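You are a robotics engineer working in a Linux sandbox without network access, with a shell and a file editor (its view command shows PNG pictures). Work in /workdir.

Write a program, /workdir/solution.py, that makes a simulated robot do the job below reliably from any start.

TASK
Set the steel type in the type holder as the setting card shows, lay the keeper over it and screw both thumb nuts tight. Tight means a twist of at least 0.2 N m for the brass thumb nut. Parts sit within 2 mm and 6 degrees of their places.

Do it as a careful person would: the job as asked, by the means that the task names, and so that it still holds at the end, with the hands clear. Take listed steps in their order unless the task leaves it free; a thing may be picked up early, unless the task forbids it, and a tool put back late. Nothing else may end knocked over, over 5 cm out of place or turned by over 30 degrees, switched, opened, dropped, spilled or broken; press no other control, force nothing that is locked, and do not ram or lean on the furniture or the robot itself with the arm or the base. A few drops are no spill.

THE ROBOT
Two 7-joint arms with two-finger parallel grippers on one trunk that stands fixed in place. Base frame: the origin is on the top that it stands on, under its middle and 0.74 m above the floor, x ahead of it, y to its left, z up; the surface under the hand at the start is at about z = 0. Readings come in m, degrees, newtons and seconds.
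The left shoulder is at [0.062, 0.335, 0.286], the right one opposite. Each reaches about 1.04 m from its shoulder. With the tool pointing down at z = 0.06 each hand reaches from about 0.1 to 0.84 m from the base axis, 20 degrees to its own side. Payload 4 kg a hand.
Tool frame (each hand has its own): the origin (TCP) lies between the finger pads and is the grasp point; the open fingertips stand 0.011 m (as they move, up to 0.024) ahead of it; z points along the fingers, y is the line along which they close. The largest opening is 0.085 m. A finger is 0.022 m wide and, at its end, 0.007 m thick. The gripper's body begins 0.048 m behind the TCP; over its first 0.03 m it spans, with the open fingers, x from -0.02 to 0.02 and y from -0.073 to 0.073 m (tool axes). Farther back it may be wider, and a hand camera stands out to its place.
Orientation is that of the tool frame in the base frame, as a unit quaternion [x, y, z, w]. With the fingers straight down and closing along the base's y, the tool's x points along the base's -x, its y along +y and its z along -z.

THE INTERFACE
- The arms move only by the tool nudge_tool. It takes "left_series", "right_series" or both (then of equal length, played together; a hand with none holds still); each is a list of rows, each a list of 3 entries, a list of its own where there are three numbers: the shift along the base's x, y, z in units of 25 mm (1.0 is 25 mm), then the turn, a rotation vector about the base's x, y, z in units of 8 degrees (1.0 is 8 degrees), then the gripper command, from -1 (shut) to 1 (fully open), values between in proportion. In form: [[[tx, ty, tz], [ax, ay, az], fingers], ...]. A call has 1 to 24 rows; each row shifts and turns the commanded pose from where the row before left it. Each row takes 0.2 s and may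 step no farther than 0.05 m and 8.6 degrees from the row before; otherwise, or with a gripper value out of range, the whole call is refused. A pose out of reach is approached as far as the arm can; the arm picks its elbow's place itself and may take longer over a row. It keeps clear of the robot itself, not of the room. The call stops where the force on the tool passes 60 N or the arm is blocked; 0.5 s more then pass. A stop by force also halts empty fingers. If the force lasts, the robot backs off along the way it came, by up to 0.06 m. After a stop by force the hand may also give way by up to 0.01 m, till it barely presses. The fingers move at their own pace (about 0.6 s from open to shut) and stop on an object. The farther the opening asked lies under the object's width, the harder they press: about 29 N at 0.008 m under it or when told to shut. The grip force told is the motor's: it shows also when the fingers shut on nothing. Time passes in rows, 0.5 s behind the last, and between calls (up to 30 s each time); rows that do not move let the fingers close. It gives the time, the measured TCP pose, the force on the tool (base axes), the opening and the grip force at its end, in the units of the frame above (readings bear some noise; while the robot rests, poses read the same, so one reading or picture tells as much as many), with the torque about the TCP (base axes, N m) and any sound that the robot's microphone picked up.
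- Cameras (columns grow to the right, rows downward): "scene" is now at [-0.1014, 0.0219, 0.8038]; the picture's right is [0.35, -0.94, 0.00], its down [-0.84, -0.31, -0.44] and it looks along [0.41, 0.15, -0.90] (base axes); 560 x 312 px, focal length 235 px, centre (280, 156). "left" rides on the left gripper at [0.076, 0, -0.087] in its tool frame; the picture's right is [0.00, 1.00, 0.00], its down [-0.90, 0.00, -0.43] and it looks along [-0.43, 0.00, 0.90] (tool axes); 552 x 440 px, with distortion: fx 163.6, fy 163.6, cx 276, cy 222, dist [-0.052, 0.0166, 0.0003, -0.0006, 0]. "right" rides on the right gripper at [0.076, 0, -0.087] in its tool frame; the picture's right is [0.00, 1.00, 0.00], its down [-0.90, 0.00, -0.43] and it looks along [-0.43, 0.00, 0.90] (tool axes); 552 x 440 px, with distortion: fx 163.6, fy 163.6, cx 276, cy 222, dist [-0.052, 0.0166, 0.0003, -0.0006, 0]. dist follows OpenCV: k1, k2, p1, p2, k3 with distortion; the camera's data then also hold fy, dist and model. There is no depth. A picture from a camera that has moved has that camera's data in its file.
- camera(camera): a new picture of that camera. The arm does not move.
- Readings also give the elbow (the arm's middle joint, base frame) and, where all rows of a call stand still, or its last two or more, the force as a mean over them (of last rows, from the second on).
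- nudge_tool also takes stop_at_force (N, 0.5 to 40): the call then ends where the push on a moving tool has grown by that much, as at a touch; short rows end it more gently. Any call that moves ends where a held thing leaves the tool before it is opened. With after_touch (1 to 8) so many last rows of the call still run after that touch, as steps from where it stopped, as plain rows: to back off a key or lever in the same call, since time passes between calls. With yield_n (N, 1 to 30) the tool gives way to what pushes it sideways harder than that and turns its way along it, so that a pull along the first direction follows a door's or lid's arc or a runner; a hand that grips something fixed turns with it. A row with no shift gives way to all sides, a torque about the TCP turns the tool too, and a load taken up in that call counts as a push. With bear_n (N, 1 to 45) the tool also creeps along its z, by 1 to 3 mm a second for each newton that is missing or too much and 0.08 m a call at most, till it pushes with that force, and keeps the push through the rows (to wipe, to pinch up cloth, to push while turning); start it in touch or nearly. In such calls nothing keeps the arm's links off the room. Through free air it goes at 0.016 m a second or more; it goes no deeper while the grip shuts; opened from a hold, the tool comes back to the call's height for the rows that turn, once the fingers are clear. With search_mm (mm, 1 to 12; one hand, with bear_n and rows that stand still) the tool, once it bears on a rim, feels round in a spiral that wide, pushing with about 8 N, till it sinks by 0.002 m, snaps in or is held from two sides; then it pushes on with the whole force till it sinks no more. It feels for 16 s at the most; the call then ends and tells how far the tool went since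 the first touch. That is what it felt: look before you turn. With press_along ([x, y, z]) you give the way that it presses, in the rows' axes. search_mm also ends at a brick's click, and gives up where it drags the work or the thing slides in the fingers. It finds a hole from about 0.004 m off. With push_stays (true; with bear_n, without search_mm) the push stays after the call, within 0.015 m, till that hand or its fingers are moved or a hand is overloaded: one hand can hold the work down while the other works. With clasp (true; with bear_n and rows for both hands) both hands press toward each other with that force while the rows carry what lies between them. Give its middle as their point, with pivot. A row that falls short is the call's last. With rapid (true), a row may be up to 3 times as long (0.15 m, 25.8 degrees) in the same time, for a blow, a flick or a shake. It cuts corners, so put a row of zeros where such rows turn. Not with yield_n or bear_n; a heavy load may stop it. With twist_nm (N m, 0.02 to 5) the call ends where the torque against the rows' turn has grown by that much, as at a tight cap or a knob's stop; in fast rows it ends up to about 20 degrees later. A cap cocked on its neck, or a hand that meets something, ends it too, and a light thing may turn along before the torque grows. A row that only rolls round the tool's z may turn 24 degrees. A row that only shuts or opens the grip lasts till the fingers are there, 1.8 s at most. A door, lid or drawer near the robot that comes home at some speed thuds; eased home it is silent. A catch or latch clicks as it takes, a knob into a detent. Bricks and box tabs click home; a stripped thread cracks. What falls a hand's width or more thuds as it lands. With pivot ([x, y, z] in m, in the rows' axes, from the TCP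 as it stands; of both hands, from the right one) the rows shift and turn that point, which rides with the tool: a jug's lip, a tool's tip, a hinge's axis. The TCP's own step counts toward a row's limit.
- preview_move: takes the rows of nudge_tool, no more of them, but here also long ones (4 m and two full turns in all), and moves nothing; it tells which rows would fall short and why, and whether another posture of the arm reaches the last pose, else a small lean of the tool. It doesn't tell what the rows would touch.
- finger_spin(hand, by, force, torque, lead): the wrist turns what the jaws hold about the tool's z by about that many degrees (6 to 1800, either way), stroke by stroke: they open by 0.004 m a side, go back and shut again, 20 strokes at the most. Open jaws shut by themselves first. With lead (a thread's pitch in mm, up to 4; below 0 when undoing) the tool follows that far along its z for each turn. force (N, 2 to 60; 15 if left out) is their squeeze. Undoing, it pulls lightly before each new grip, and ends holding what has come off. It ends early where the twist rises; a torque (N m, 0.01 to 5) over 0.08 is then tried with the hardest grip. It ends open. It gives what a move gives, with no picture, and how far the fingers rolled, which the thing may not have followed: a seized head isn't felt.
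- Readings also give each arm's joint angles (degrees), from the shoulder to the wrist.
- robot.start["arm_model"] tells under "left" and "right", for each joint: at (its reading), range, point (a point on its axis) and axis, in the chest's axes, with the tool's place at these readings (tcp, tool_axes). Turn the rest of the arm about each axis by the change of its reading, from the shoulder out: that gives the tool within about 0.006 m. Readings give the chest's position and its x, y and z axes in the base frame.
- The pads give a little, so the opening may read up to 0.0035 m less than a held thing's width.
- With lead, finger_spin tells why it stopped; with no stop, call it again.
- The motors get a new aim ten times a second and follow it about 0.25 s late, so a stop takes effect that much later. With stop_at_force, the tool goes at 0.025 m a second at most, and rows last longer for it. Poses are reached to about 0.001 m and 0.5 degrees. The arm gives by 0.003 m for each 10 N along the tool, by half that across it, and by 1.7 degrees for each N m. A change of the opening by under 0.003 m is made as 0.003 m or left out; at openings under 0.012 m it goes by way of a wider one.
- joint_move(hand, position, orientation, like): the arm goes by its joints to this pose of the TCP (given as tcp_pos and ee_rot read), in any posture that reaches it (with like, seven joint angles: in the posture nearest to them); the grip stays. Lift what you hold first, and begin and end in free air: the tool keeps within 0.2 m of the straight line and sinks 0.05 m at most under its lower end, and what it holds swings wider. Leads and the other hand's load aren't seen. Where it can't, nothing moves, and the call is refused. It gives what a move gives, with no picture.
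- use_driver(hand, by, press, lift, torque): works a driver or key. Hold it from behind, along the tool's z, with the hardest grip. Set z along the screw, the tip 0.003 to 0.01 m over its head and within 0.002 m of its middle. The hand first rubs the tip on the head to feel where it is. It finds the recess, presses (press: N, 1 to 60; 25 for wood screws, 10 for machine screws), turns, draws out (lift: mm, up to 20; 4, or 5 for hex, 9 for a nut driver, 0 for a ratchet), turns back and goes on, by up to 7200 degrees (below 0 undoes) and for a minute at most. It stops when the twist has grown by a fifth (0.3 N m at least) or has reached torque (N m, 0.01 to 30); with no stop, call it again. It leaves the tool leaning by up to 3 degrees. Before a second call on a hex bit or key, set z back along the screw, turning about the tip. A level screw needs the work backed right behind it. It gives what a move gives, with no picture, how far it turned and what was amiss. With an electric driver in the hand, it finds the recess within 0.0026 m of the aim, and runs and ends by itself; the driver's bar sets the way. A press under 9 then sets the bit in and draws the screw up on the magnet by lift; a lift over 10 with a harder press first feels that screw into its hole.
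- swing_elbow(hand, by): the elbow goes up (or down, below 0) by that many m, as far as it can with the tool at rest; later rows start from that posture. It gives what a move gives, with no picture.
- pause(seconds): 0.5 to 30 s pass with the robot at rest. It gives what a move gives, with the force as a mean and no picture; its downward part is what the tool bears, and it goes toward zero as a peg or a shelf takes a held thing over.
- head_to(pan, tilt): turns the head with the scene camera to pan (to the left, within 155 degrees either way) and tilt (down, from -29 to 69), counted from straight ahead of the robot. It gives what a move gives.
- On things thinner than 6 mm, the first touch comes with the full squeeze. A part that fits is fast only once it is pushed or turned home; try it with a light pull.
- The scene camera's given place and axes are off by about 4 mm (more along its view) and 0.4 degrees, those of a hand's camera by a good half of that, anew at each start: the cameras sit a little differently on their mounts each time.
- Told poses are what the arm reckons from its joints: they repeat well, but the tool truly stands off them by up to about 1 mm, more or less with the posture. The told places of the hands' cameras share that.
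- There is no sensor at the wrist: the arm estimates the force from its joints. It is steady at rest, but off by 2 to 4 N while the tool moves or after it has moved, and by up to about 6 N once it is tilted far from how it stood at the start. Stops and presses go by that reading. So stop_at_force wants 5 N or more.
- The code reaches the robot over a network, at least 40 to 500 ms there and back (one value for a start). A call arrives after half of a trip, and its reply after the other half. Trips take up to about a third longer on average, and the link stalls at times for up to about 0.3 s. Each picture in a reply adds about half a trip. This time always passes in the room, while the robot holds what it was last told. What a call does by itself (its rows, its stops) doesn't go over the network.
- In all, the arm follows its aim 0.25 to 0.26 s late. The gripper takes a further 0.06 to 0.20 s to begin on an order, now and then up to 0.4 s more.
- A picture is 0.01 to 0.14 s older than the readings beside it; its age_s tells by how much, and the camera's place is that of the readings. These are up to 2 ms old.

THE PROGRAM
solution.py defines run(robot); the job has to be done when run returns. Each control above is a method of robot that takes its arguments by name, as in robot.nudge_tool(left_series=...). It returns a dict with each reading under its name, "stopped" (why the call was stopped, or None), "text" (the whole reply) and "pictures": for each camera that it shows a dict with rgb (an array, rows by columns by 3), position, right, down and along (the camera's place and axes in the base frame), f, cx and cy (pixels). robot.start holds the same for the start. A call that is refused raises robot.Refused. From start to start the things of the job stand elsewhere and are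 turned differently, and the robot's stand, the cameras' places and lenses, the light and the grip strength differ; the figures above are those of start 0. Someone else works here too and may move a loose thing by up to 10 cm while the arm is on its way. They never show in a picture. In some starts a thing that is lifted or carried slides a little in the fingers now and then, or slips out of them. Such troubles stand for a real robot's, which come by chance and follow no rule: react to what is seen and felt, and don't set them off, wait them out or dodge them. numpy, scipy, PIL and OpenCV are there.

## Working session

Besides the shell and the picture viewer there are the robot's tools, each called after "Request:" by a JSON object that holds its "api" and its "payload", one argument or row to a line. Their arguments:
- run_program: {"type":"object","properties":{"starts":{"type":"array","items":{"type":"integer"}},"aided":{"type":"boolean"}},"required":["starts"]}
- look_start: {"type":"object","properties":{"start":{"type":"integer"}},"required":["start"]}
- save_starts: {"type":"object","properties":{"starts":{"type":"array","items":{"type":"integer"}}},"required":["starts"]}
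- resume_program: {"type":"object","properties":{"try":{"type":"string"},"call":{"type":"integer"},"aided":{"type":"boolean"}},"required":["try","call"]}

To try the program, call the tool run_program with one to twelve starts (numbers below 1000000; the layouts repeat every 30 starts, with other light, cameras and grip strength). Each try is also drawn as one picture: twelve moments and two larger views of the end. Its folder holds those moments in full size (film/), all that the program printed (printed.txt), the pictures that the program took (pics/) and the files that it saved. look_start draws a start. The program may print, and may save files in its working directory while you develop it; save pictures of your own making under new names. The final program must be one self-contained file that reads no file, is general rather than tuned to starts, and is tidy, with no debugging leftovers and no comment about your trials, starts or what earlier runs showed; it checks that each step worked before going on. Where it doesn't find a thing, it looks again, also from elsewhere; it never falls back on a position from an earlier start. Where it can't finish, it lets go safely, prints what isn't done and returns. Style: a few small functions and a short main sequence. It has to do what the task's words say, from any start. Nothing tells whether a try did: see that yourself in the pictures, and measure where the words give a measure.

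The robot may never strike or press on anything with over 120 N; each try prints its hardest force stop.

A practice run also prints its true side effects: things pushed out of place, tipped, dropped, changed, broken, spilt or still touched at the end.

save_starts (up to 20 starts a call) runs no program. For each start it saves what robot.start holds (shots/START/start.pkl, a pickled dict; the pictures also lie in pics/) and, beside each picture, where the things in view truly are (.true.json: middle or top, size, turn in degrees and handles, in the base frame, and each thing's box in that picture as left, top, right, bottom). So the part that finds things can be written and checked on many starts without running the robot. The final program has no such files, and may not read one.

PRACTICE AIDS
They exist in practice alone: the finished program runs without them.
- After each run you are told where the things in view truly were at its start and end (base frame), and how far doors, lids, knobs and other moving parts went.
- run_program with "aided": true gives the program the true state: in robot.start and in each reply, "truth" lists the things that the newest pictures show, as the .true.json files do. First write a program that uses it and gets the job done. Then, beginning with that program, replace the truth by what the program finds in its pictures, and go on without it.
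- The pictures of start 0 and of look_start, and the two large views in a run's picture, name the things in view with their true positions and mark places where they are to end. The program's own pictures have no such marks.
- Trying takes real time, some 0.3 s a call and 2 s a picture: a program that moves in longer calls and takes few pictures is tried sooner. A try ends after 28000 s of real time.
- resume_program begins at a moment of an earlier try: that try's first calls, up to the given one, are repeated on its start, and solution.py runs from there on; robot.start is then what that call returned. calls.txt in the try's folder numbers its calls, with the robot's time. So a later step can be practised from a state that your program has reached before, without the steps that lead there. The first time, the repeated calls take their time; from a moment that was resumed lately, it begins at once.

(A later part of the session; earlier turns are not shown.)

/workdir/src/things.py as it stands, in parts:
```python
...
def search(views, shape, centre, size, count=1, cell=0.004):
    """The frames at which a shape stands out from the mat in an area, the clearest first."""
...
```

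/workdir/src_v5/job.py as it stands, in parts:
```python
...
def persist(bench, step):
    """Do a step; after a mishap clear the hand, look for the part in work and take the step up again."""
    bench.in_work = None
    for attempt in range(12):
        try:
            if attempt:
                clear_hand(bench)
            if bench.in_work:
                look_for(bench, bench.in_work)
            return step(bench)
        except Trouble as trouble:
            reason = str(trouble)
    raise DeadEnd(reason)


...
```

```bash
cd /workdir && grep -n "" runs/039_start114/log.txt | grep -B16 -A8 "does not stand" | cut -c1-210; echo; grep -n "SHORT" -B3 -A3 runs/039_start112/log.txt | cut -c1-260; grep -n "SHORT" -B3 -A5 runs/039_start115/log.txt | cut -c1-260
```

```text
43:[207s 156]   confirm ([-1.4, 1.2, 0.0], 'figure seven type err [-3.0, 1.2, -0.0] yaw 0.4 tilt 0') shot 21
44:[211s 159]   picked w 0.0121
45:[222s 170]      align trace 1.0 [-0.1, -0.4, 0.0] [0.   0.   0.07]
46:[222s 170]      align trace 1.0 [-0.1, -0.4, 0.0] [0.   0.   0.07]
47:[222s 170]      align trace 1.0 [-0.1, -0.4, 0.0] [0.   0.   0.07]
48:[222s 170]      glyph see_held_type 0.79 [-1.8, 1.8] 
49:[222s 170]      foot 0.99 [-1.0, -0.0, 0.0]
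50:[222s 170]      glyph see_held_type 0.74 [-1.6, 1.0] 
51:[222s 170]      foot 0.97 [-0.8, 0.0, 0.2]
52:[222s 170]   aim shot 23 change [-0.6, -0.9, 1.2] [-1.31 -1.46 -0.  ] | held figure seven type err [-3.3, 1.9, -2.2] yaw 0.8 tilt 13 | base type holder err [-1.7, 1.9] yaw 0.0 tilt 0 z 0.1
53:[229s 177]     # 160 nudge_tool STOP stopped in row 4 (left hand): the force on the tool changed by as much as was asked; the commanded pose now li
54:[230s 178]     # 161 nudge_tool STOP stopped in row 3 (left hand): the force on the tool changed by as much as was asked; the commanded pose now li
55:[230s 178]   felt to 21.6 F [ 1.7 -2.2  0.8]
56:[240s 189]     # 162 nudge_tool STOP stopped in row 2 (left hand): it sank and bears again, or is held from two sides; the commanded pose is now th
57:[240s 189]   SEARCHED to 8.7
58:[244s 193]      glyph check_type 0.09 [0.4, -2.2] figure seven type err [-4.0, -7.5, 0.1] yaw 0.0 tilt 0
59:[244s 193] TROUBLE a piece of type does not stand in its pocket call 166
60:[250s 198]      align find_again 1.0 [-0.3, 0.9, 0.0] [0.   0.   0.25]
61:[250s 198] find_again holder True type holder err [-0.8, 2.2] yaw 0.2 tilt 0 shot 25
62:[259s 204]      align find_again 1.0 [1.6, -2.0, 0.0] [0.   0.   0.31]
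63:[259s 204] find_again type block True type block err [-1.7, 1.7, -0.5] yaw 0.3 tilt 0 shot 26
64:[300s 231]   closely at [195.9, 196.3, 27.1] True shot 32
65:[300s 231] LOOKED FOR type [195.9, 196.3, 8.1] tilt 0.0 figure seven type err [0.9, 1.3, 0.1] yaw 0.5 tilt 0
66:[304s 233] == call 207 type ('right', 'pick', array([   0.2 ,   -0.14,    0.05, -102.  ,   -4.  ]), 'place', array([  0.19,   0.18,   0.05, -89.75,  -4.  ]), 'goal', [194.0, 181.2, 8.1], 'cost', 14, 'of', 37
67:[307s 236]      glyph confirm 0.96 [-0.6, -0.4] 

65-[287s 218]     # 190 nudge_tool STOP stopped in row 6 (left hand): the force on the tool changed by as much as was asked; the commanded pose now li
66-[288s 219]     # 191 nudge_tool STOP stopped in row 4 (left hand): the force on the tool changed by as much as was asked; the commanded pose now li
67-[288s 219]   felt to 20.3 F [ 0.6  0.3 -1.3]
68:[309s 241]     SHORT left new insert rows 2 pose [ 0.24 -0.1   0.05 90.05  0.02] q [ 60.7  40.6  -8.5 101.6   8.6  38.2  16.4] elbow [0.2  0.09 0.61] []
69-[309s 241]   SEARCHED to 7.0
70-[313s 244]      glyph check_type 0.95 [-1.4, -0.4] letter k type err [-0.6, -1.1, 0.0] yaw 0.1 tilt 0
71-[318s 247] == call 200 type ('left', 'pick', array([  0.26,  -0.4 ,   0.05, 123.9 ,  12.  ]), 'place', array([ 0.24, -0.11,  0.05, 90.13, 12.  ]), 'goal', [244.9, -115.5, 8.0], 'cost', 12, 'of', 18, 'q', [77, 65, 2, 35, 2, 70, -21])
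--
98-[388s 305]   aim shot 35 change [-1.0, 0.4, 0.2] [-1.01 -1.23 -0.  ] | held figure three type err [-1.1, -0.5, -0.6] yaw 0.4 tilt 6 | base type holder err [-1.2, -0.7] yaw -0.1 tilt 0 z -0.4
99-[396s 312]   felt to 15.4 F [-2.1  2.1  5.4]
100-[401s 317]      glyph check_type 0.94 [-1.0, -0.8] figure three type err [-2.0, -0.7, -0.4] yaw -0.1 tilt 0
101:[412s 323]     SHORT right try_travel travel rows 27 pose [  0.17  -0.73   0.3  105.11   0.16] q [-50.7  16.5  32.8  89.7  -9.2  76.3   9.6] elbow [ 0.13 -0.43  0.69] []
102-[423s 330] == call 279 type ('left', 'pick', array([  0.2 ,   0.09,   0.05, 120.05,   0.  ]), 'place', array([ 0.24, -0.16,  0.05, 89.92, -0.  ]), 'goal', [243.8, -161.7, 7.6], 'cost', 7, 'of', 67, 'q', [36, 19, -28, 133, 17, 32, -18])
103-[426s 332]      glyph confirm 0.95 [1.2, 0.4] 
104-[426s 332]   confirm ([0.9, -0.8, 0.0], 'figure two type err [-0.1, -1.4, -0.0] yaw 0.1 tilt 0') shot 37
277-[1402s 1218]     # 698 spin [292.2, 72.2, 69.8] 0.0412 ['fingers rolled: 910.0']
278-[1439s 1258]     # 699 finger_spin STOP the twist at the wrist rose to the torque asked for
279-[1439s 1258]     # 699 spin [292.5, 72.7, 69.3] 0.0417 ['fingers rolled: 208.0', 'stopped: the twist at the wrist rose to the torque asked for']
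280:[1454s 1276]     SHORT left wring new rows 1 pose [  0.3    0.08   0.07 163.79   0.16] q [ 46.   28.1  -1.4 123.9   2.4  28.2 -33.2] elbow [0.2  0.19 0.66] []
281-[1467s 1291]   wrung
282-[1479s 1304]     # 710 finger_spin STOP the twist at the wrist rose to the torque asked for
283-[1479s 1304]     # 710 spin [295.0, 80.5, 70.2] 0.0417 ['fingers rolled: 1.0', 'stopped: the twist at the wrist rose to the torque asked for']
284-[1479s 1304]   tighten True 70.2
285-[1493s 1313] end
```

```bash
cd /workdir && grep -n "" runs/039_start115/log.txt | sed -n 245,277p | grep -v "align trace" | cut -c1-220; cat > tmp/st4.py <<'E'
import re,glob,numpy as np
for f in sorted(glob.glob('runs/03[89]*/log.txt')):
    P=[];srch=False
    for l in open(f):
        if '== call' in l: P=[];srch=False
        if 'SEARCHED' in l: srch=True
        m=re.search(r' spin (\[.*?\])',l)
        if m: P.append(eval(m[1]))
        if 'tighten True' in l:
            P=np.array(P); print(f[5:17],'S' if srch else ' ',len(P),(P[:-2,:2]-P[-2,:2]).round(1).tolist(),(P[-1]-P[-2]).round(1),P[-2:,2])
E
./py tmp/st4.py
```

```text
245:[958s 759]   aim shot 80 change [0.1, -0.1, 0.1] [0. 0. 0.] | held brass thumb nut err [0.1, 0.2, 1.0] yaw 93.4 tilt 1 | base type keeper err [1.2, -0.2, -1.1] yaw 0.2 tilt 0 z 35.4
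246:[970s 769]     # 640 nudge_tool STOP stopped in row 5 (right hand): the force on the tool changed by as much as was asked; the commanded pose now l
247:[972s 771]     # 641 nudge_tool STOP stopped in row 4 (right hand): the force on the tool changed by as much as was asked; the commanded pose now l
248:[972s 771]   felt to 50.2 F [-1.4  0.4 -0.8]
249:[989s 797]   SEARCHED to 48.3
250:[1054s 863]     # 643 spin [299.5, 284.5, 73.6] 0.0412 ['fingers rolled: 980.0']
251:[1126s 931]     # 644 spin [298.9, 284.4, 71.3] 0.0412 ['fingers rolled: 900.0']
252:[1165s 970]     # 645 finger_spin STOP the twist at the wrist rose to the torque asked for
253:[1165s 970]     # 645 spin [299.2, 284.8, 70.3] 0.0417 ['fingers rolled: 269.0', 'stopped: the twist at the wrist rose to the torque asked for']
254:[1190s 997]   wrung
255:[1202s 1010]     # 655 finger_spin STOP the twist at the wrist rose to the torque asked for
256:[1202s 1010]     # 655 spin [297.6, 285.1, 70.3] 0.0417 ['fingers rolled: 1.0', 'stopped: the twist at the wrist rose to the torque asked for']
257:[1202s 1010]   tighten True 70.3
258:[1209s 1015]      align find_again 1.0 [0.9, 1.6, 0.0] [ 0.  0. -0.]
259:[1209s 1015] find_again nut True brass thumb nut err [0.4, 0.1, 0.0] yaw 97.0 tilt 0 shot 81
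260:[1228s 1025] == call 667 nut ('left', 'pick', array([   0.32,    0.44,    0.03, -144.  ,    0.  ]), 'place', array([   0.29,    0.08,    0.08, -134.59,   -0.  ]), 'goal', [293.7, 75.9, 53.0], 'cost', 11, 'of', 258, '
264:[1231s 1028]   confirm ([0.1, 2.1, 0.0], 'brass thumb nut err [0.5, 2.2, -0.0] yaw 97.0 tilt 0') shot 82
265:[1237s 1032]   picked w 0.0277
272:[1251s 1046]   aim shot 84 change [0.1, -0.6, 0.1] [0. 0. 0.] | held brass thumb nut err [0.7, 1.8, -0.8] yaw 97.8 tilt 7 | base type keeper err [0.6, 2.0, -1.7] yaw 0.2 tilt 0 z 34.8
273:[1262s 1056]     # 695 nudge_tool STOP stopped in row 5 (left hand): the force on the tool changed by as much as was asked; the commanded pose now li
274:[1263s 1058]     # 696 nudge_tool STOP stopped in row 3 (left hand): the force on the tool changed by as much as was asked; the commanded pose now li
275:[1263s 1058]   felt to 48.4 F [-2.5 -0.3  0.8]
276:[1330s 1133]     # 697 spin [292.1, 72.6, 73.4] 0.0417 ['fingers rolled: 1030.0']
277:[1402s 1218]     # 698 spin [292.2, 72.2, 69.8] 0.0412 ['fingers rolled: 910.0']
038_start100   4 [[-0.2, 0.7], [-0.6, 0.1]] [ 0.  -2.1 -1.2] [71.  69.8]
038_start100   4 [[0.0, -0.2], [-0.1, -0.1]] [-2.6 -1.2 -0.6] [70.1 69.5]
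038_start101   4 [[-0.1, -0.3], [0.0, -0.4]] [-4.2  1.7 -2.8] [71.7 68.9]
038_start101   4 [[0.2, 0.0], [0.1, 0.0]] [-0.8  0.5 -0.5] [70.7 70.2]
038_start102   5 [[0.0, -0.6], [-0.4, -0.5], [-0.6, -0.6]] [ 0.2 -0.9  0.1] [69.8 69.9]
038_start102   4 [[-0.1, 0.9], [-0.2, 0.0]] [-0.5  0.4 -3.2] [73.4 70.2]
038_start103   4 [[-0.4, 0.0], [-0.6, 0.3]] [ 2.3 -1.6  0.1] [71.1 71.2]
038_start103 S 4 [[-0.2, -0.8], [-0.4, 0.0]] [7.  0.  2.2] [67.4 69.6]
038_start104   4 [[-0.2, 0.1], [-0.6, -0.2]] [ 0.5 -0.9 -2. ] [72.8 70.8]
038_start104 S 4 [[0.5, 0.2], [0.6, 0.0]] [ 4.3  1.3 -2.4] [72.  69.6]
038_start106   6 [[1.1, 1.5], [0.4, -0.2], [1.5, 0.0], [0.3, -0.1]] [-0.3  0.1 -0.2] [70.  69.8]
038_start106   4 [[0.8, 0.3], [0.2, 0.2]] [-1.   0.9 -1.6] [72.2 70.6]
038_start107   4 [[-0.3, 0.9], [-0.6, 0.0]] [ 0.2 -0.4 -2.4] [72.1 69.7]
038_start107 S 4 [[1.1, 0.2], [0.2, -0.4]] [2.3 0.6 1.6] [67.5 69.1]
038_start108   4 [[-0.7, -1.0], [0.1, 0.1]] [ 0.8 -1.3  1.8] [67.4 69.2]
038_start108   4 [[-0.3, -0.3], [0.0, -0.1]] [ 5.   2.2 -1.9] [72.2 70.3]
038_start109   4 [[0.7, 0.3], [-0.4, -0.9]] [ 1.7 -0.6 -0.1] [71.7 71.6]
038_start109   5 [[1.2, 1.1], [0.5, 1.5], [0.3, 1.3]] [ 5.3  1.  -0.9] [71.7 70.8]
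038_start110 S 4 [[-0.6, -0.2], [-0.3, -0.5]] [ 3.2 -2.2  3.6] [67.7 71.3]
038_start110   4 [[-0.5, 0.5], [-0.1, 0.3]] [-3.5  0.3 -3.9] [71.4 67.5]
038_start111   6 [[-0.3, -0.1], [0.4, 0.8], [0.1, 0.6], [0.5, 0.3]] [-1.7  0.4  1.5] [69.2 70.7]
038_start111   5 [[0.1, 0.8], [0.1, 0.2], [0.7, -0.5]] [ 3.7  2.  -2.5] [71.7 69.2]
039_start105   4 [[0.0, 0.0], [-0.5, -0.1]] [ 2.5 -1.1  0.6] [70.1 70.7]
039_start105   7 [[0.4, -0.2], [0.4, -0.1], [0.2, -0.3], [1.0, 0.5], [0.1, 0.3]] [ 1.   0.  -0.7] [70.5 69.8]
039_start112   4 [[-0.6, -0.4], [0.0, 0.2]] [ 1.5 -1.3  2.4] [69.5 71.9]
039_start112   4 [[0.4, -0.1], [0.1, 0.2]] [ 6.6  1.2 -0.5] [70.  69.5]
039_start113   4 [[0.0, 0.0], [-0.3, -0.1]] [-3.9  2.1 -3.8] [71.3 67.5]
039_start113   4 [[-0.1, 0.3], [0.1, 0.3]] [-1.2 -0.4  0.3] [71.1 71.4]
039_start114   4 [[-0.8, -0.4], [-1.4, -0.2]] [ 2.5 -1.4 -3.3] [73.6 70.3]
039_start114   4 [[-0.5, -0.1], [0.6, 0.7]] [ 2.3 -1.2 -3.1] [73.5 70.4]
039_start115 S 4 [[0.3, -0.3], [-0.3, -0.4]] [-1.6  0.3  0. ] [70.3 70.3]
039_start115   4 [[-0.4, -0.1], [-0.3, -0.5]] [2.5 7.8 0.9] [69.3 70.2]
039_start116   4 [[0.2, 0.3], [0.7, 0.6]] [ 5.9 -2.  -1. ] [71.6 70.6]
039_start116   4 [[0.2, 0.2], [0.1, 0.3]] [ 0.2 -0.1 -2.8] [72.2 69.4]
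039_start117   4 [[-0.3, -0.1], [-0.5, -0.3]] [ 0.7 -0.7 -0.3] [71.8 71.5]
039_start117   4 [[-0.2, 0.0], [0.0, 0.1]] [-3.4 -1.5 -1.6] [71.  69.4]
039_start118   4 [[0.1, 0.5], [0.0, -0.4]] [ 4.8 -2.5 -0.2] [71.3 71.1]
039_start118   4 [[-0.3, 0.2], [0.0, -0.3]] [-0.5 -0.6  0.4] [70.5 70.9]
039_start119   4 [[-0.4, -0.2], [-0.6, 0.0]] [-3.5  1.9  4.4] [67.2 71.6]
039_start119   4 [[-0.2, 0.8], [-0.1, -0.3]] [-1.9 -0.3 -1.7] [72.3 70.6]
039_start120   4 [[0.9, 0.0], [0.7, -0.3]] [ 0.8 -0.1  0.8] [69.7 70.5]
039_start120 S 4 [[0.9, 0.9], [0.6, -0.1]] [3.8 3.1 1.5] [67.4 68.9]
039_start121   4 [[-0.1, -0.1], [-0.1, -0.1]] [-1.5  1.3  3.1] [67.4 70.5]
039_start121   7 [[0.5, -1.2], [0.1, 0.0], [0.0, -0.6], [0.3, -0.2], [0.6, -0.3]] [-0.3 -0.4  0. ] [70.4 70.4]
039_start122   4 [[-0.4, -0.1], [-0.5, 0.1]] [-0.4 -0.4 -1.5] [71.5 70. ]
039_start122   4 [[0.5, 0.5], [0.2, 0.3]] [ 2.2  0.8 -2.5] [72.7 70.2]
```

```bash
cd /workdir && grep -h SOUND runs/03[89]*/log.txt | sed 's/.*SOUND//' | cut -c1-60 | sort | uniq -c | sort -rn | head -5; sed -i 's/for attempt in range(12):/for attempt in range(20):/' src/job.py && ./build.sh devlog.py
```

```text
1841 solution.py
```

Request:
{"api": "run_program", "payload": {
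  "starts": [123,124,125,126,127,128,129,131,133,135,146,153],
  "aided": true
}}

```text
start 123: the program ran to its end; ended at 1621 s after 875 calls; force stops 0; side effects: none; picture: runs/040_start123/film.png
truly, at the start (base frame, m): figure seven type middle [0.116, 0.115, 0.025], turned -86.0 degrees; dash type middle [0.121, 0.052, 0.025], turned -86.0 degrees; letter k type middle [0.123, 0.02, 0.025], turned -86.0 degrees; figure two type middle [0.177, 0.103, 0.025], turned -86.0 degrees; letter p type middle [0.181, 0.039, 0.025], turned -86.0 degrees; figure three type middle [0.193, -0.494, 0.025], turned -88.0 degrees; figure five type middle [0.194, -0.526, 0.025], turned -88.0 degrees; letter l type middle [0.195, -0.558, 0.025], turned -88.0 degrees; figure seven type middle [0.252, -0.476, 0.025], turned -88.0 degrees; figure four type middle [0.254, -0.54, 0.025], turned -88.0 degrees; type keeper middle [0.279, -0.194, 0.02], turned -79.0 degrees; brass thumb nut middle [0.284, -0.019, 0.008], turned -111.0 degrees; brass thumb nut middle [0.321, -0.351, 0.008], turned -121.0 degrees; type holder leaflet middle [0.49, -0.573, 0.133], turned -98.0 degrees; setting card middle [0.508, -0.058, 0.133], turned -101.0 degrees; letter f type middle [0.253, -0.508, 0.025], turned -88.0 degrees
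truly, at the end (base frame, m): figure seven type middle [0.191, -0.16, 0.027], turned -91.0 degrees; dash type middle [0.189, -0.224, 0.027], turned -90.0 degrees; letter k type middle [0.191, -0.144, 0.027], turned -92.0 degrees; figure two type middle [0.189, -0.207, 0.027], turned -91.0 degrees; letter p type middle [0.187, -0.288, 0.027], turned -91.0 degrees; figure three type middle [0.19, -0.176, 0.027], turned -91.0 degrees; figure five type middle [0.19, -0.191, 0.027], turned -91.0 degrees; letter l type middle [0.188, -0.272, 0.027], turned -91.0 degrees; figure seven type middle [0.189, -0.24, 0.027], turned -91.0 degrees; figure four type middle [0.188, -0.255, 0.027], turned -91.0 degrees; type keeper middle [0.189, -0.215, 0.039], turned -91.0 degrees; brass thumb nut middle [0.186, -0.322, 0.049], turned -127.0 degrees; brass thumb nut middle [0.192, -0.11, 0.049], turned -34.0 degrees; letter f type middle [0.253, -0.508, 0.025], turned -88.0 degrees; type block middle [0.223, -0.509, 0.008], turned -88.0 degrees; letter r type middle [0.191, -0.462, 0.025], turned -88.0 degrees

start 124: the program ran to its end; ended at 1135 s after 640 calls; force stops 0; side effects: none; picture: runs/040_start124/film.png
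truly, at the start (base frame, m): figure seven type middle [0.194, 0.456, 0.025], turned -69.0 degrees; dash type middle [0.217, 0.396, 0.025], turned -69.0 degrees; letter k type middle [0.229, 0.366, 0.025], turned -69.0 degrees; figure two type middle [0.256, 0.463, 0.025], turned -69.0 degrees; letter p type middle [0.279, 0.403, 0.025], turned -69.0 degrees; figure three type middle [0.149, -0.084, 0.025], turned -105.0 degrees; figure five type middle [0.141, -0.115, 0.025], turned -105.0 degrees; letter l type middle [0.133, -0.146, 0.025], turned -105.0 degrees; figure seven type middle [0.212, -0.084, 0.025], turned -105.0 degrees; figure four type middle [0.195, -0.146, 0.025], turned -105.0 degrees; type keeper middle [0.386, 0.159, 0.02], turned -87.0 degrees; brass thumb nut middle [0.305, 0.305, 0.008], turned -67.0 degrees; brass thumb nut middle [0.379, -0.081, 0.008], turned -97.0 degrees; keeper rest middle [0.386, 0.159, 0.009], turned -87.0 degrees; type holder middle [0.245, 0.13, 0.027], turned -90.0 degrees; letter f type middle [0.203, -0.115, 0.025], turned -105.0 degrees
truly, at the end (base frame, m): dash type middle [0.244, 0.121, 0.027], turned -90.0 degrees; figure two type middle [0.245, 0.137, 0.027], turned -90.0 degrees; letter p type middle [0.244, 0.057, 0.027], turned -90.0 degrees; figure three type middle [0.245, 0.169, 0.027], turned -90.0 degrees; figure five type middle [0.245, 0.153, 0.027], turned -90.0 degrees; letter l type middle [0.244, 0.073, 0.027], turned -91.0 degrees; figure seven type middle [0.245, 0.105, 0.027], turned -91.0 degrees; figure four type middle [0.244, 0.089, 0.027], turned -91.0 degrees; type keeper middle [0.244, 0.129, 0.039], turned -90.0 degrees; brass thumb nut middle [0.244, 0.023, 0.049],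 turned 74.0 degrees; brass thumb nut middle [0.245, 0.235, 0.049], turned -55.0 degrees; outer plate middle [0.212, -0.807, 0.02], turned -90.0 degrees; push-on clip middle [0.267, -0.807, 0.019], turned -90.0 degrees; outer plate middle [0.322, -0.807, 0.02], turned -90.0 degrees; inner plate middle [0.212, -0.913, 0.02], turned -90.0 degrees; plate board middle [0.295, -0.86, 0.011], turned -90.0 degrees

start 125: the program ran to its end; ended at 1098 s after 598 calls; force stops 0; side effects: none; picture: runs/040_start125/film.png
truly, at the start (base frame, m): figure seven type middle [0.205, 0.402, 0.025], turned -74.0 degrees; dash type middle [0.223, 0.34, 0.025], turned -74.0 degrees; letter k type middle [0.232, 0.31, 0.025], turned -74.0 degrees; figure two type middle [0.267, 0.403, 0.025], turned -74.0 degrees; letter p type middle [0.285, 0.342, 0.025], turned -74.0 degrees; figure three type middle [0.185, -0.129, 0.025], turned -126.0 degrees; figure five type middle [0.166, -0.155, 0.025], turned -126.0 degrees; letter l type middle [0.148, -0.181, 0.025], turned -126.0 degrees; figure seven type middle [0.243, -0.15, 0.025], turned -126.0 degrees; figure four type middle [0.206, -0.202, 0.025], turned -126.0 degrees; type keeper middle [0.343, 0.113, 0.02], turned -108.0 degrees; brass thumb nut middle [0.352, 0.297, 0.008], turned -90.0 degrees; brass thumb nut middle [0.341, -0.048, 0.008], turned -90.0 degrees; setting card middle [0.54, 0.279, 0.133], turned -86.0 degrees; keeper rest middle [0.343, 0.113, 0.009], turned -108.0 degrees; letter r type middle [0.204, -0.103, 0.025], turned -126.0 degrees
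truly, at the end (base frame, m): figure seven type middle [0.245, 0.186, 0.027], turned -90.0 degrees; dash type middle [0.245, 0.122, 0.027], turned -90.0 degrees; letter k type middle [0.245, 0.202, 0.027], turned -90.0 degrees; figure two type middle [0.245, 0.138, 0.027], turned -90.0 degrees; letter p type middle [0.245, 0.058, 0.027], turned -90.0 degrees; figure three type middle [0.245, 0.17, 0.027], turned -90.0 degrees; figure five type middle [0.245, 0.154, 0.027], turned -90.0 degrees; letter l type middle [0.245, 0.074, 0.027], turned -90.0 degrees; figure seven type middle [0.245, 0.106, 0.027], turned -90.0 degrees; figure four type middle [0.245, 0.09, 0.027], turned -90.0 degrees; type keeper middle [0.245, 0.13, 0.039], turned -90.0 degrees; brass thumb nut middle [0.245, 0.024, 0.049], turned 54.0 degrees; brass thumb nut middle [0.245, 0.236, 0.049], turned -26.0 degrees; outer plate middle [0.212, -0.807, 0.02], turned -90.0 degrees; push-on clip middle [0.267, -0.807, 0.019], turned -90.0 degrees; outer plate middle [0.322, -0.807, 0.02], turned -90.0 degrees

start 126: the program ran to its end; ended at 1089 s after 597 calls; force stops 0; side effects: none; picture: runs/040_start126/film.png
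truly, at the start (base frame, m): figure seven type middle [0.185, 0.428, 0.025], turned -113.0 degrees; dash type middle [0.16, 0.369, 0.025], turned -113.0 degrees; letter k type middle [0.147, 0.34, 0.025], turned -113.0 degrees; figure two type middle [0.234, 0.39, 0.025], turned -113.0 degrees; letter p type middle [0.209, 0.331, 0.025], turned -113.0 degrees; figure three type middle [0.077, -0.108, 0.025], turned -86.0 degrees; figure five type middle [0.08, -0.14, 0.025], turned -86.0 degrees; letter l type middle [0.082, -0.172, 0.025], turned -86.0 degrees; figure seven type middle [0.136, -0.088, 0.025], turned -86.0 degrees; figure four type middle [0.141, -0.152, 0.025], turned -86.0 degrees; type keeper middle [0.324, 0.15, 0.02], turned -111.0 degrees; brass thumb nut middle [0.321, 0.334, 0.008], turned -88.0 degrees; brass thumb nut middle [0.372, -0.009, 0.008], turned -58.0 degrees; keeper rest middle [0.324, 0.15, 0.009], turned -111.0 degrees; setting card middle [0.518, 0.302, 0.133], turned -93.0 degrees; type holder middle [0.195, 0.13, 0.027], turned -90.0 degrees
truly, at the end (base frame, m): figure seven type middle [0.195, 0.186, 0.027], turned -90.0 degrees; dash type middle [0.194, 0.122, 0.027], turned -90.0 degrees; letter k type middle [0.195, 0.202, 0.027], turned -90.0 degrees; figure two type middle [0.195, 0.138, 0.027], turned -89.0 degrees; letter p type middle [0.194, 0.057, 0.027], turned -90.0 degrees; figure three type middle [0.195, 0.17, 0.027], turned -90.0 degrees; figure five type middle [0.195, 0.154, 0.027], turned -90.0 degrees; letter l type middle [0.194, 0.073, 0.027], turned -90.0 degrees; figure seven type middle [0.195, 0.106, 0.027], turned -90.0 degrees; figure four type middle [0.194, 0.09, 0.027], turned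 -91.0 degrees; type keeper middle [0.194, 0.129, 0.039], turned -91.0 degrees; brass thumb nut middle [0.194, 0.024, 0.049], turned -143.0 degrees; brass thumb nut middle [0.195, 0.236, 0.049], turned 46.0 degrees; outer plate middle [0.162, -0.807, 0.02], turned -90.0 degrees; push-on clip middle [0.217, -0.807, 0.019], turned -90.0 degrees; outer plate middle [0.272, -0.807, 0.02], turned -90.0 degrees

start 127: the program ran to its end; ended at 1224 s after 590 calls; force stops 0; side effects: none; picture: runs/040_start127/film.png
truly, at the start (base frame, m): figure seven type middle [0.193, 0.466, 0.025], turned -87.0 degrees; dash type middle [0.196, 0.402, 0.025], turned -87.0 degrees; letter k type middle [0.198, 0.37, 0.025], turned -87.0 degrees; figure two type middle [0.254, 0.452, 0.025], turned -87.0 degrees; letter p type middle [0.257, 0.388, 0.025], turned -87.0 degrees; figure three type middle [0.18, -0.123, 0.025], turned -73.0 degrees; figure five type middle [0.189, -0.153, 0.025], turned -73.0 degrees; letter l type middle [0.199, -0.184, 0.025], turned -73.0 degrees; figure seven type middle [0.232, -0.089, 0.025], turned -73.0 degrees; figure four type middle [0.251, -0.15, 0.025], turned -73.0 degrees; type keeper middle [0.359, 0.116, 0.02], turned -80.0 degrees; brass thumb nut middle [0.303, 0.291, 0.008], turned -78.0 degrees; brass thumb nut middle [0.322, -0.093, 0.008], turned -57.0 degrees; type holder leaflet middle [0.514, -0.093, 0.133], turned -90.0 degrees; keeper rest middle [0.359, 0.116, 0.009], turned -80.0 degrees; type holder middle [0.245, 0.13, 0.027], turned -90.0 degrees
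truly, at the end (base frame, m): figure seven type middle [0.246, 0.185, 0.027], turned -90.0 degrees; dash type middle [0.245, 0.121, 0.027], turned -90.0 degrees; letter k type middle [0.245, 0.201, 0.027], turned -91.0 degrees; figure two type middle [0.245, 0.137, 0.027], turned -90.0 degrees; letter p type middle [0.245, 0.057, 0.027], turned -90.0 degrees; figure three type middle [0.246, 0.169, 0.027], turned -90.0 degrees; figure five type middle [0.245, 0.154, 0.027], turned -90.0 degrees; letter l type middle [0.245, 0.073, 0.027], turned -90.0 degrees; figure seven type middle [0.245, 0.106, 0.027], turned -90.0 degrees; figure four type middle [0.245, 0.09, 0.027], turned -90.0 degrees; type keeper middle [0.245, 0.129, 0.039], turned -90.0 degrees; brass thumb nut middle [0.245, 0.023, 0.049], turned 60.0 degrees; brass thumb nut middle [0.246, 0.235, 0.049], turned -17.0 degrees; outer plate middle [0.212, -0.807, 0.02], turned -90.0 degrees; push-on clip middle [0.267, -0.807, 0.019], turned -90.0 degrees; outer plate middle [0.322, -0.807, 0.02], turned -90.0 degrees

start 128: the program ran to its end; ended at 1159 s after 621 calls; force stops 0; side effects: none; picture: runs/040_start128/film.png
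truly, at the start (base frame, m): figure seven type middle [0.219, 0.48, 0.025], turned -124.0 degrees; dash type middle [0.183, 0.427, 0.025], turned -124.0 degrees; letter k type middle [0.165, 0.4, 0.025], turned -124.0 degrees; figure two type middle [0.26, 0.433, 0.025], turned -124.0 degrees; letter p type middle [0.224, 0.38, 0.025], turned -124.0 degrees; figure three type middle [0.124, -0.095, 0.025], turned -85.0 degrees; figure five type middle [0.127, -0.127, 0.025], turned -85.0 degrees; letter l type middle [0.13, -0.159, 0.025], turned -85.0 degrees; figure seven type middle [0.182, -0.074, 0.025], turned -85.0 degrees; figure four type middle [0.188, -0.138, 0.025], turned -85.0 degrees; type keeper middle [0.344, 0.131, 0.02], turned -88.0 degrees; brass thumb nut middle [0.35, 0.332, 0.008], turned -123.0 degrees; brass thumb nut middle [0.394, -0.032, 0.008], turned -97.0 degrees; keeper rest middle [0.344, 0.131, 0.009], turned -88.0 degrees; type holder middle [0.245, 0.13, 0.027], turned -90.0 degrees; type holder leaflet middle [0.554, -0.156, 0.133], turned -82.0 degrees
truly, at the end (base frame, m): figure seven type middle [0.244, 0.105, 0.027], turned -90.0 degrees; dash type middle [0.244, 0.121, 0.027], turned -90.0 degrees; letter k type middle [0.244, 0.201, 0.027], turned -90.0 degrees; figure two type middle [0.244, 0.137, 0.027], turned -90.0 degrees; letter p type middle [0.244, 0.057, 0.027], turned -90.0 degrees; figure three type middle [0.244, 0.169, 0.027], turned -90.0 degrees; figure five type middle [0.244, 0.153, 0.027], turned -90.0 degrees; letter l type middle [0.244, 0.073, 0.027], turned -90.0 degrees; figure seven type middle [0.244, 0.185, 0.027], turned -90.0 degrees; figure four type middle [0.244, 0.089, 0.027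], turned -90.0 degrees; type keeper middle [0.244, 0.129, 0.039], turned -90.0 degrees; brass thumb nut middle [0.244, 0.023, 0.049], turned -147.0 degrees; brass thumb nut middle [0.245, 0.235, 0.049], turned -82.0 degrees; outer plate middle [0.212, -0.807, 0.02], turned -90.0 degrees; push-on clip middle [0.267, -0.807, 0.019], turned -90.0 degrees; outer plate middle [0.322, -0.807, 0.02], turned -90.0 degrees

start 129: the program ran to its end; ended at 1319 s after 611 calls; force stops 0; side effects: none; picture: runs/040_start129/film.png
truly, at the start (base frame, m): dash type middle [0.158, 0.371, 0.025], turned -115.0 degrees; letter k type middle [0.145, 0.342, 0.025], turned -115.0 degrees; figure two type middle [0.233, 0.389, 0.025], turned -115.0 degrees; letter p type middle [0.206, 0.331, 0.025], turned -115.0 degrees; figure three type middle [0.153, -0.156, 0.025], turned -77.0 degrees; figure five type middle [0.161, -0.187, 0.025], turned -77.0 degrees; letter l type middle [0.168, -0.218, 0.025], turned -77.0 degrees; figure seven type middle [0.208, -0.127, 0.025], turned -77.0 degrees; figure four type middle [0.223, -0.189, 0.025], turned -77.0 degrees; type keeper middle [0.282, 0.11, 0.02], turned -88.0 degrees; brass thumb nut middle [0.315, 0.349, 0.008], turned -56.0 degrees; brass thumb nut middle [0.298, -0.099, 0.008], turned -110.0 degrees; type holder leaflet middle [0.512, -0.198, 0.133], turned -87.0 degrees; setting card middle [0.461, 0.331, 0.133], turned -88.0 degrees; letter f type middle [0.215, -0.158, 0.025], turned -77.0 degrees; keeper rest middle [0.282, 0.11, 0.009], turned -88.0 degrees
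truly, at the end (base frame, m): figure seven type middle [0.193, 0.108, 0.027], turned -91.0 degrees; dash type middle [0.193, 0.124, 0.027], turned -92.0 degrees; letter k type middle [0.195, 0.203, 0.027], turned -92.0 degrees; figure two type middle [0.194, 0.14, 0.027], turned -92.0 degrees; letter p type middle [0.192, 0.059, 0.027], turned -92.0 degrees; figure three type middle [0.194, 0.172, 0.027], turned -91.0 degrees; figure five type middle [0.194, 0.156, 0.027], turned -91.0 degrees; letter l type middle [0.192, 0.076, 0.027], turned -91.0 degrees; figure seven type middle [0.195, 0.187, 0.027], turned -91.0 degrees; figure four type middle [0.192, 0.092, 0.027], turned -91.0 degrees; type keeper middle [0.193, 0.131, 0.039], turned -91.0 degrees; brass thumb nut middle [0.19, 0.026, 0.049], turned -120.0 degrees; brass thumb nut middle [0.196, 0.238, 0.049], turned 9.0 degrees; outer plate middle [0.162, -0.807, 0.02], turned -90.0 degrees; push-on clip middle [0.217, -0.807, 0.019], turned -90.0 degrees; outer plate middle [0.272, -0.807, 0.02], turned -90.0 degrees

start 131: the program ran to its end; ended at 1496 s after 812 calls; force stops 0; side effects: none; picture: runs/040_start131/film.png
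truly, at the start (base frame, m): figure seven type middle [0.216, 0.573, 0.025], turned -106.0 degrees; dash type middle [0.198, 0.512, 0.025], turned -106.0 degrees; letter k type middle [0.189, 0.481, 0.025], turned -106.0 degrees; figure two type middle [0.269, 0.541, 0.025], turned -106.0 degrees; letter p type middle [0.251, 0.48, 0.025], turned -106.0 degrees; figure three type middle [0.187, -0.005, 0.025], turned -108.0 degrees; figure five type middle [0.177, -0.035, 0.025], turned -108.0 degrees; letter l type middle [0.167, -0.066, 0.025], turned -108.0 degrees; figure seven type middle [0.249, -0.008, 0.025], turned -108.0 degrees; figure four type middle [0.229, -0.069, 0.025], turned -108.0 degrees; type keeper middle [0.328, 0.216, 0.02], turned -80.0 degrees; brass thumb nut middle [0.289, 0.388, 0.008], turned -56.0 degrees; brass thumb nut middle [0.325, 0.03, 0.008], turned -107.0 degrees; setting card middle [0.527, 0.351, 0.133], turned -92.0 degrees; figure one type middle [0.26, 0.51, 0.025], turned -106.0 degrees; type block middle [0.231, 0.519, 0.008], turned -106.0 degrees
truly, at the end (base frame, m): figure seven type middle [0.245, 0.206, 0.027], turned -90.0 degrees; dash type middle [0.245, 0.221, 0.027], turned -90.0 degrees; letter k type middle [0.245, 0.302, 0.027], turned -90.0 degrees; figure two type middle [0.245, 0.238, 0.027], turned -90.0 degrees; letter p type middle [0.245, 0.158, 0.027], turned -90.0 degrees; figure three type middle [0.245, 0.27, 0.027], turned -90.0 degrees; figure five type middle [0.245, 0.254, 0.027], turned -90.0 degrees; letter l type middle [0.245, 0.174, 0.027], turned -90.0 degrees; figure seven type middle [0.245, 0.286, 0.027], turned -90.0 degrees; figure four type middle [0.245, 0.19, 0.027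], turned -90.0 degrees; type keeper middle [0.245, 0.23, 0.039], turned -90.0 degrees; brass thumb nut middle [0.245, 0.124, 0.049], turned -55.0 degrees; brass thumb nut middle [0.245, 0.336, 0.049], turned -5.0 degrees; outer plate middle [0.212, -0.707, 0.02], turned -90.0 degrees; inner plate middle [0.212, -0.813, 0.02], turned -90.0 degrees; push-on clip middle [0.267, -0.707, 0.019], turned -90.0 degrees

start 133: the program ran to its end; ended at 1195 s after 605 calls; force stops 0; side effects: none; picture: runs/040_start133/film.png
truly, at the start (base frame, m): figure seven type middle [0.252, 0.161, 0.025], turned -89.0 degrees; dash type middle [0.253, 0.097, 0.025], turned -89.0 degrees; letter k type middle [0.253, 0.065, 0.025], turned -89.0 degrees; figure two type middle [0.312, 0.146, 0.025], turned -89.0 degrees; letter p type middle [0.313, 0.082, 0.025], turned -89.0 degrees; figure three type middle [0.241, -0.39, 0.025], turned -92.0 degrees; figure five type middle [0.24, -0.422, 0.025], turned -92.0 degrees; letter l type middle [0.239, -0.454, 0.025], turned -92.0 degrees; figure seven type middle [0.302, -0.377, 0.025], turned -92.0 degrees; figure four type middle [0.3, -0.441, 0.025], turned -92.0 degrees; type keeper middle [0.364, -0.19, 0.02], turned -113.0 degrees; brass thumb nut middle [0.334, -0.031, 0.008], turned -107.0 degrees; brass thumb nut middle [0.363, -0.377, 0.008], turned -98.0 degrees; type holder leaflet middle [0.508, -0.555, 0.133], turned -86.0 degrees; setting card middle [0.56, -0.035, 0.133], turned -90.0 degrees; figure one type middle [0.313, 0.114, 0.025], turned -89.0 degrees
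truly, at the end (base frame, m): figure seven type middle [0.245, -0.114, 0.027], turned -90.0 degrees; dash type middle [0.245, -0.178, 0.027], turned -90.0 degrees; letter k type middle [0.245, -0.098, 0.027], turned -91.0 degrees; figure two type middle [0.245, -0.162, 0.027], turned -91.0 degrees; letter p type middle [0.244, -0.242, 0.027], turned -90.0 degrees; figure three type middle [0.245, -0.13, 0.027], turned -90.0 degrees; figure five type middle [0.245, -0.146, 0.027], turned -90.0 degrees; letter l type middle [0.245, -0.226, 0.027], turned -90.0 degrees; figure seven type middle [0.244, -0.194, 0.027], turned -90.0 degrees; figure four type middle [0.245, -0.21, 0.027], turned -90.0 degrees; type keeper middle [0.245, -0.17, 0.039], turned -90.0 degrees; brass thumb nut middle [0.244, -0.276, 0.049], turned -65.0 degrees; brass thumb nut middle [0.245, -0.064, 0.049], turned -13.0 degrees; type holder leaflet middle [0.508, -0.555, 0.133], turned -86.0 degrees

start 135: the program ran to its end; ended at 1892 s after 1066 calls; force stops 0; side effects: none; picture: runs/040_start135/film.png
truly, at the start (base frame, m): figure seven type middle [0.186, 0.412, 0.025], turned -104.0 degrees; dash type middle [0.171, 0.35, 0.025], turned -104.0 degrees; letter k type middle [0.163, 0.319, 0.025], turned -104.0 degrees; figure two type middle [0.24, 0.382, 0.025], turned -104.0 degrees; letter p type middle [0.225, 0.32, 0.025], turned -104.0 degrees; figure three type middle [0.118, -0.142, 0.025], turned -81.0 degrees; figure five type middle [0.123, -0.174, 0.025], turned -81.0 degrees; letter l type middle [0.128, -0.205, 0.025], turned -81.0 degrees; figure seven type middle [0.174, -0.116, 0.025], turned -81.0 degrees; figure four type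 middle [0.185, -0.18, 0.025], turned -81.0 degrees; type keeper middle [0.276, 0.125, 0.02], turned -86.0 degrees; brass thumb nut middle [0.325, 0.357, 0.008], turned -116.0 degrees; brass thumb nut middle [0.334, -0.082, 0.008], turned -125.0 degrees; setting card middle [0.486, 0.325, 0.133], turned -86.0 degrees; type holder leaflet middle [0.528, -0.124, 0.133], turned -86.0 degrees; keeper rest middle [0.276, 0.125, 0.009], turned -86.0 degrees
truly, at the end (base frame, m): figure seven type middle [0.195, 0.106, 0.027], turned -90.0 degrees; dash type middle [0.195, 0.122, 0.027], turned -90.0 degrees; letter k type middle [0.195, 0.202, 0.027], turned -90.0 degrees; figure two type middle [0.195, 0.138, 0.027], turned -90.0 degrees; letter p type middle [0.195, 0.058, 0.027], turned -90.0 degrees; figure three type middle [0.195, 0.17, 0.027], turned -89.0 degrees; figure five type middle [0.195, 0.154, 0.027], turned -90.0 degrees; letter l type middle [0.195, 0.074, 0.027], turned -90.0 degrees; figure seven type middle [0.195, 0.186, 0.027], turned -90.0 degrees; figure four type middle [0.195, 0.09, 0.027], turned -90.0 degrees; type keeper middle [0.195, 0.129, 0.039], turned -90.0 degrees; brass thumb nut middle [0.195, 0.024, 0.049], turned -172.0 degrees; brass thumb nut middle [0.195, 0.236, 0.049], turned -20.0 degrees; outer plate middle [0.162, -0.807, 0.02], turned -90.0 degrees; push-on clip middle [0.217, -0.807, 0.019], turned -90.0 degrees; outer plate middle [0.272, -0.807, 0.02], turned -90.0 degrees

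start 146: the program ran to its end; ended at 954 s after 631 calls; force stops 0; side effects: ty left1 is still touched; picture: runs/040_start146/film.png
truly, at the start (base frame, m): figure seven type middle [0.154, 0.431, 0.025], turned -77.0 degrees; dash type middle [0.168, 0.369, 0.025], turned -77.0 degrees; letter k type middle [0.175, 0.337, 0.025], turned -77.0 degrees; figure two type middle [0.216, 0.429, 0.025], turned -77.0 degrees; letter p type middle [0.23, 0.367, 0.025], turned -77.0 degrees; figure three type middle [0.139, -0.103, 0.025], turned -62.0 degrees; figure five type middle [0.154, -0.131, 0.025], turned -62.0 degrees; letter l type middle [0.17, -0.159, 0.025], turned -62.0 degrees; figure seven type middle [0.184, -0.06, 0.025], turned -62.0 degrees; figure four type middle [0.215, -0.116, 0.025], turned -62.0 degrees; type keeper middle [0.262, 0.176, 0.02], turned -90.0 degrees; brass thumb nut middle [0.302, 0.347, 0.008], turned -98.0 degrees; brass thumb nut middle [0.35, -0.066, 0.008], turned -63.0 degrees; setting card middle [0.496, 0.373, 0.133], turned -75.0 degrees; keeper rest middle [0.262, 0.176, 0.009], turned -90.0 degrees; letter f type middle [0.2, -0.088, 0.025], turned -62.0 degrees
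truly, at the end (base frame, m): figure seven type middle [0.154, 0.431, 0.081], turned -77.0 degrees; dash type middle [0.195, 0.122, 0.027], turned -90.0 degrees; letter k type middle [0.195, 0.202, 0.027], turned -90.0 degrees; figure two type middle [0.195, 0.138, 0.027], turned -90.0 degrees; figure three type middle [0.195, 0.17, 0.027], turned -90.0 degrees; figure five type middle [0.154, -0.131, 0.025], turned -62.0 degrees; letter l type middle [0.17, -0.159, 0.025], turned -62.0 degrees; figure seven type middle [0.195, 0.186, 0.027], turned -90.0 degrees; figure four type middle [0.215, -0.116, 0.025], turned -62.0 degrees; type keeper middle [0.262, 0.176, 0.02], turned -90.0 degrees; brass thumb nut middle [0.302, 0.347, 0.008], turned -98.0 degrees; brass thumb nut middle [0.35, -0.066, 0.008], turned -63.0 degrees; figure one type middle [0.223, 0.398, 0.025], turned -77.0 degrees; type block middle [0.194, 0.391, 0.008], turned -77.0 degrees; keeper rest middle [0.262, 0.176, 0.009], turned -90.0 degrees; type holder middle [0.195, 0.13, 0.027], turned -90.0 degrees
Stopped: the right arm does not get through. Not done: setting the type, laying the keeper, screwing the thumb nuts tight.
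The hand could not be withdrawn: the right arm does not get through.

start 153: the program ran to its end; ended at 1236 s after 639 calls; force stops 0; side effects: none; picture: runs/040_start153/film.png
truly, at the start (base frame, m): figure seven type middle [0.116, 0.115, 0.025], turned -86.0 degrees; figure two type middle [0.177, 0.103, 0.025], turned -86.0 degrees; letter p type middle [0.181, 0.039, 0.025], turned -86.0 degrees; figure three type middle [0.193, -0.494, 0.025], turned -88.0 degrees; figure five type middle [0.194, -0.526, 0.025], turned -88.0 degrees; letter l type middle [0.195, -0.558, 0.025], turned -88.0 degrees; figure seven type middle [0.252, -0.476, 0.025], turned -88.0 degrees; figure four type middle [0.254, -0.54, 0.025], turned -88.0 degrees; type keeper middle [0.279, -0.194, 0.02], turned -79.0 degrees; brass thumb nut middle [0.284, -0.019, 0.008], turned -111.0 degrees; brass thumb nut middle [0.321, -0.351, 0.008], turned -121.0 degrees; setting card middle [0.508, -0.058, 0.133], turned -101.0 degrees; type holder leaflet middle [0.49, -0.573, 0.133], turned -98.0 degrees; letter f type middle [0.253, -0.508, 0.025], turned -88.0 degrees; type block middle [0.223, -0.509, 0.008], turned -88.0 degrees; letter r type middle [0.192, -0.462, 0.025], turned -88.0 degrees
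truly, at the end (base frame, m): figure seven type middle [0.194, -0.165, 0.027], turned -92.0 degrees; dash type middle [0.191, -0.229, 0.027], turned -93.0 degrees; letter k type middle [0.194, -0.149, 0.027], turned -92.0 degrees; figure two type middle [0.191, -0.213, 0.027], turned -93.0 degrees; letter p type middle [0.188, -0.292, 0.027], turned -93.0 degrees; figure three type middle [0.193, -0.181, 0.027], turned -93.0 degrees; figure five type middle [0.192, -0.197, 0.027], turned -92.0 degrees; letter l type middle [0.189, -0.277, 0.027], turned -93.0 degrees; figure seven type middle [0.19, -0.245, 0.027], turned -92.0 degrees; figure four type middle [0.189, -0.26, 0.027], turned -93.0 degrees; type keeper middle [0.191, -0.22, 0.039], turned -93.0 degrees; brass thumb nut middle [0.196, -0.115, 0.049], turned -50.0 degrees; brass thumb nut middle [0.186, -0.326, 0.049], turned 17.0 degrees; letter f type middle [0.253, -0.508, 0.025], turned -88.0 degrees; type block middle [0.223, -0.509, 0.008], turned -88.0 degrees; letter r type middle [0.191, -0.462, 0.025], turned -88.0 degrees
```

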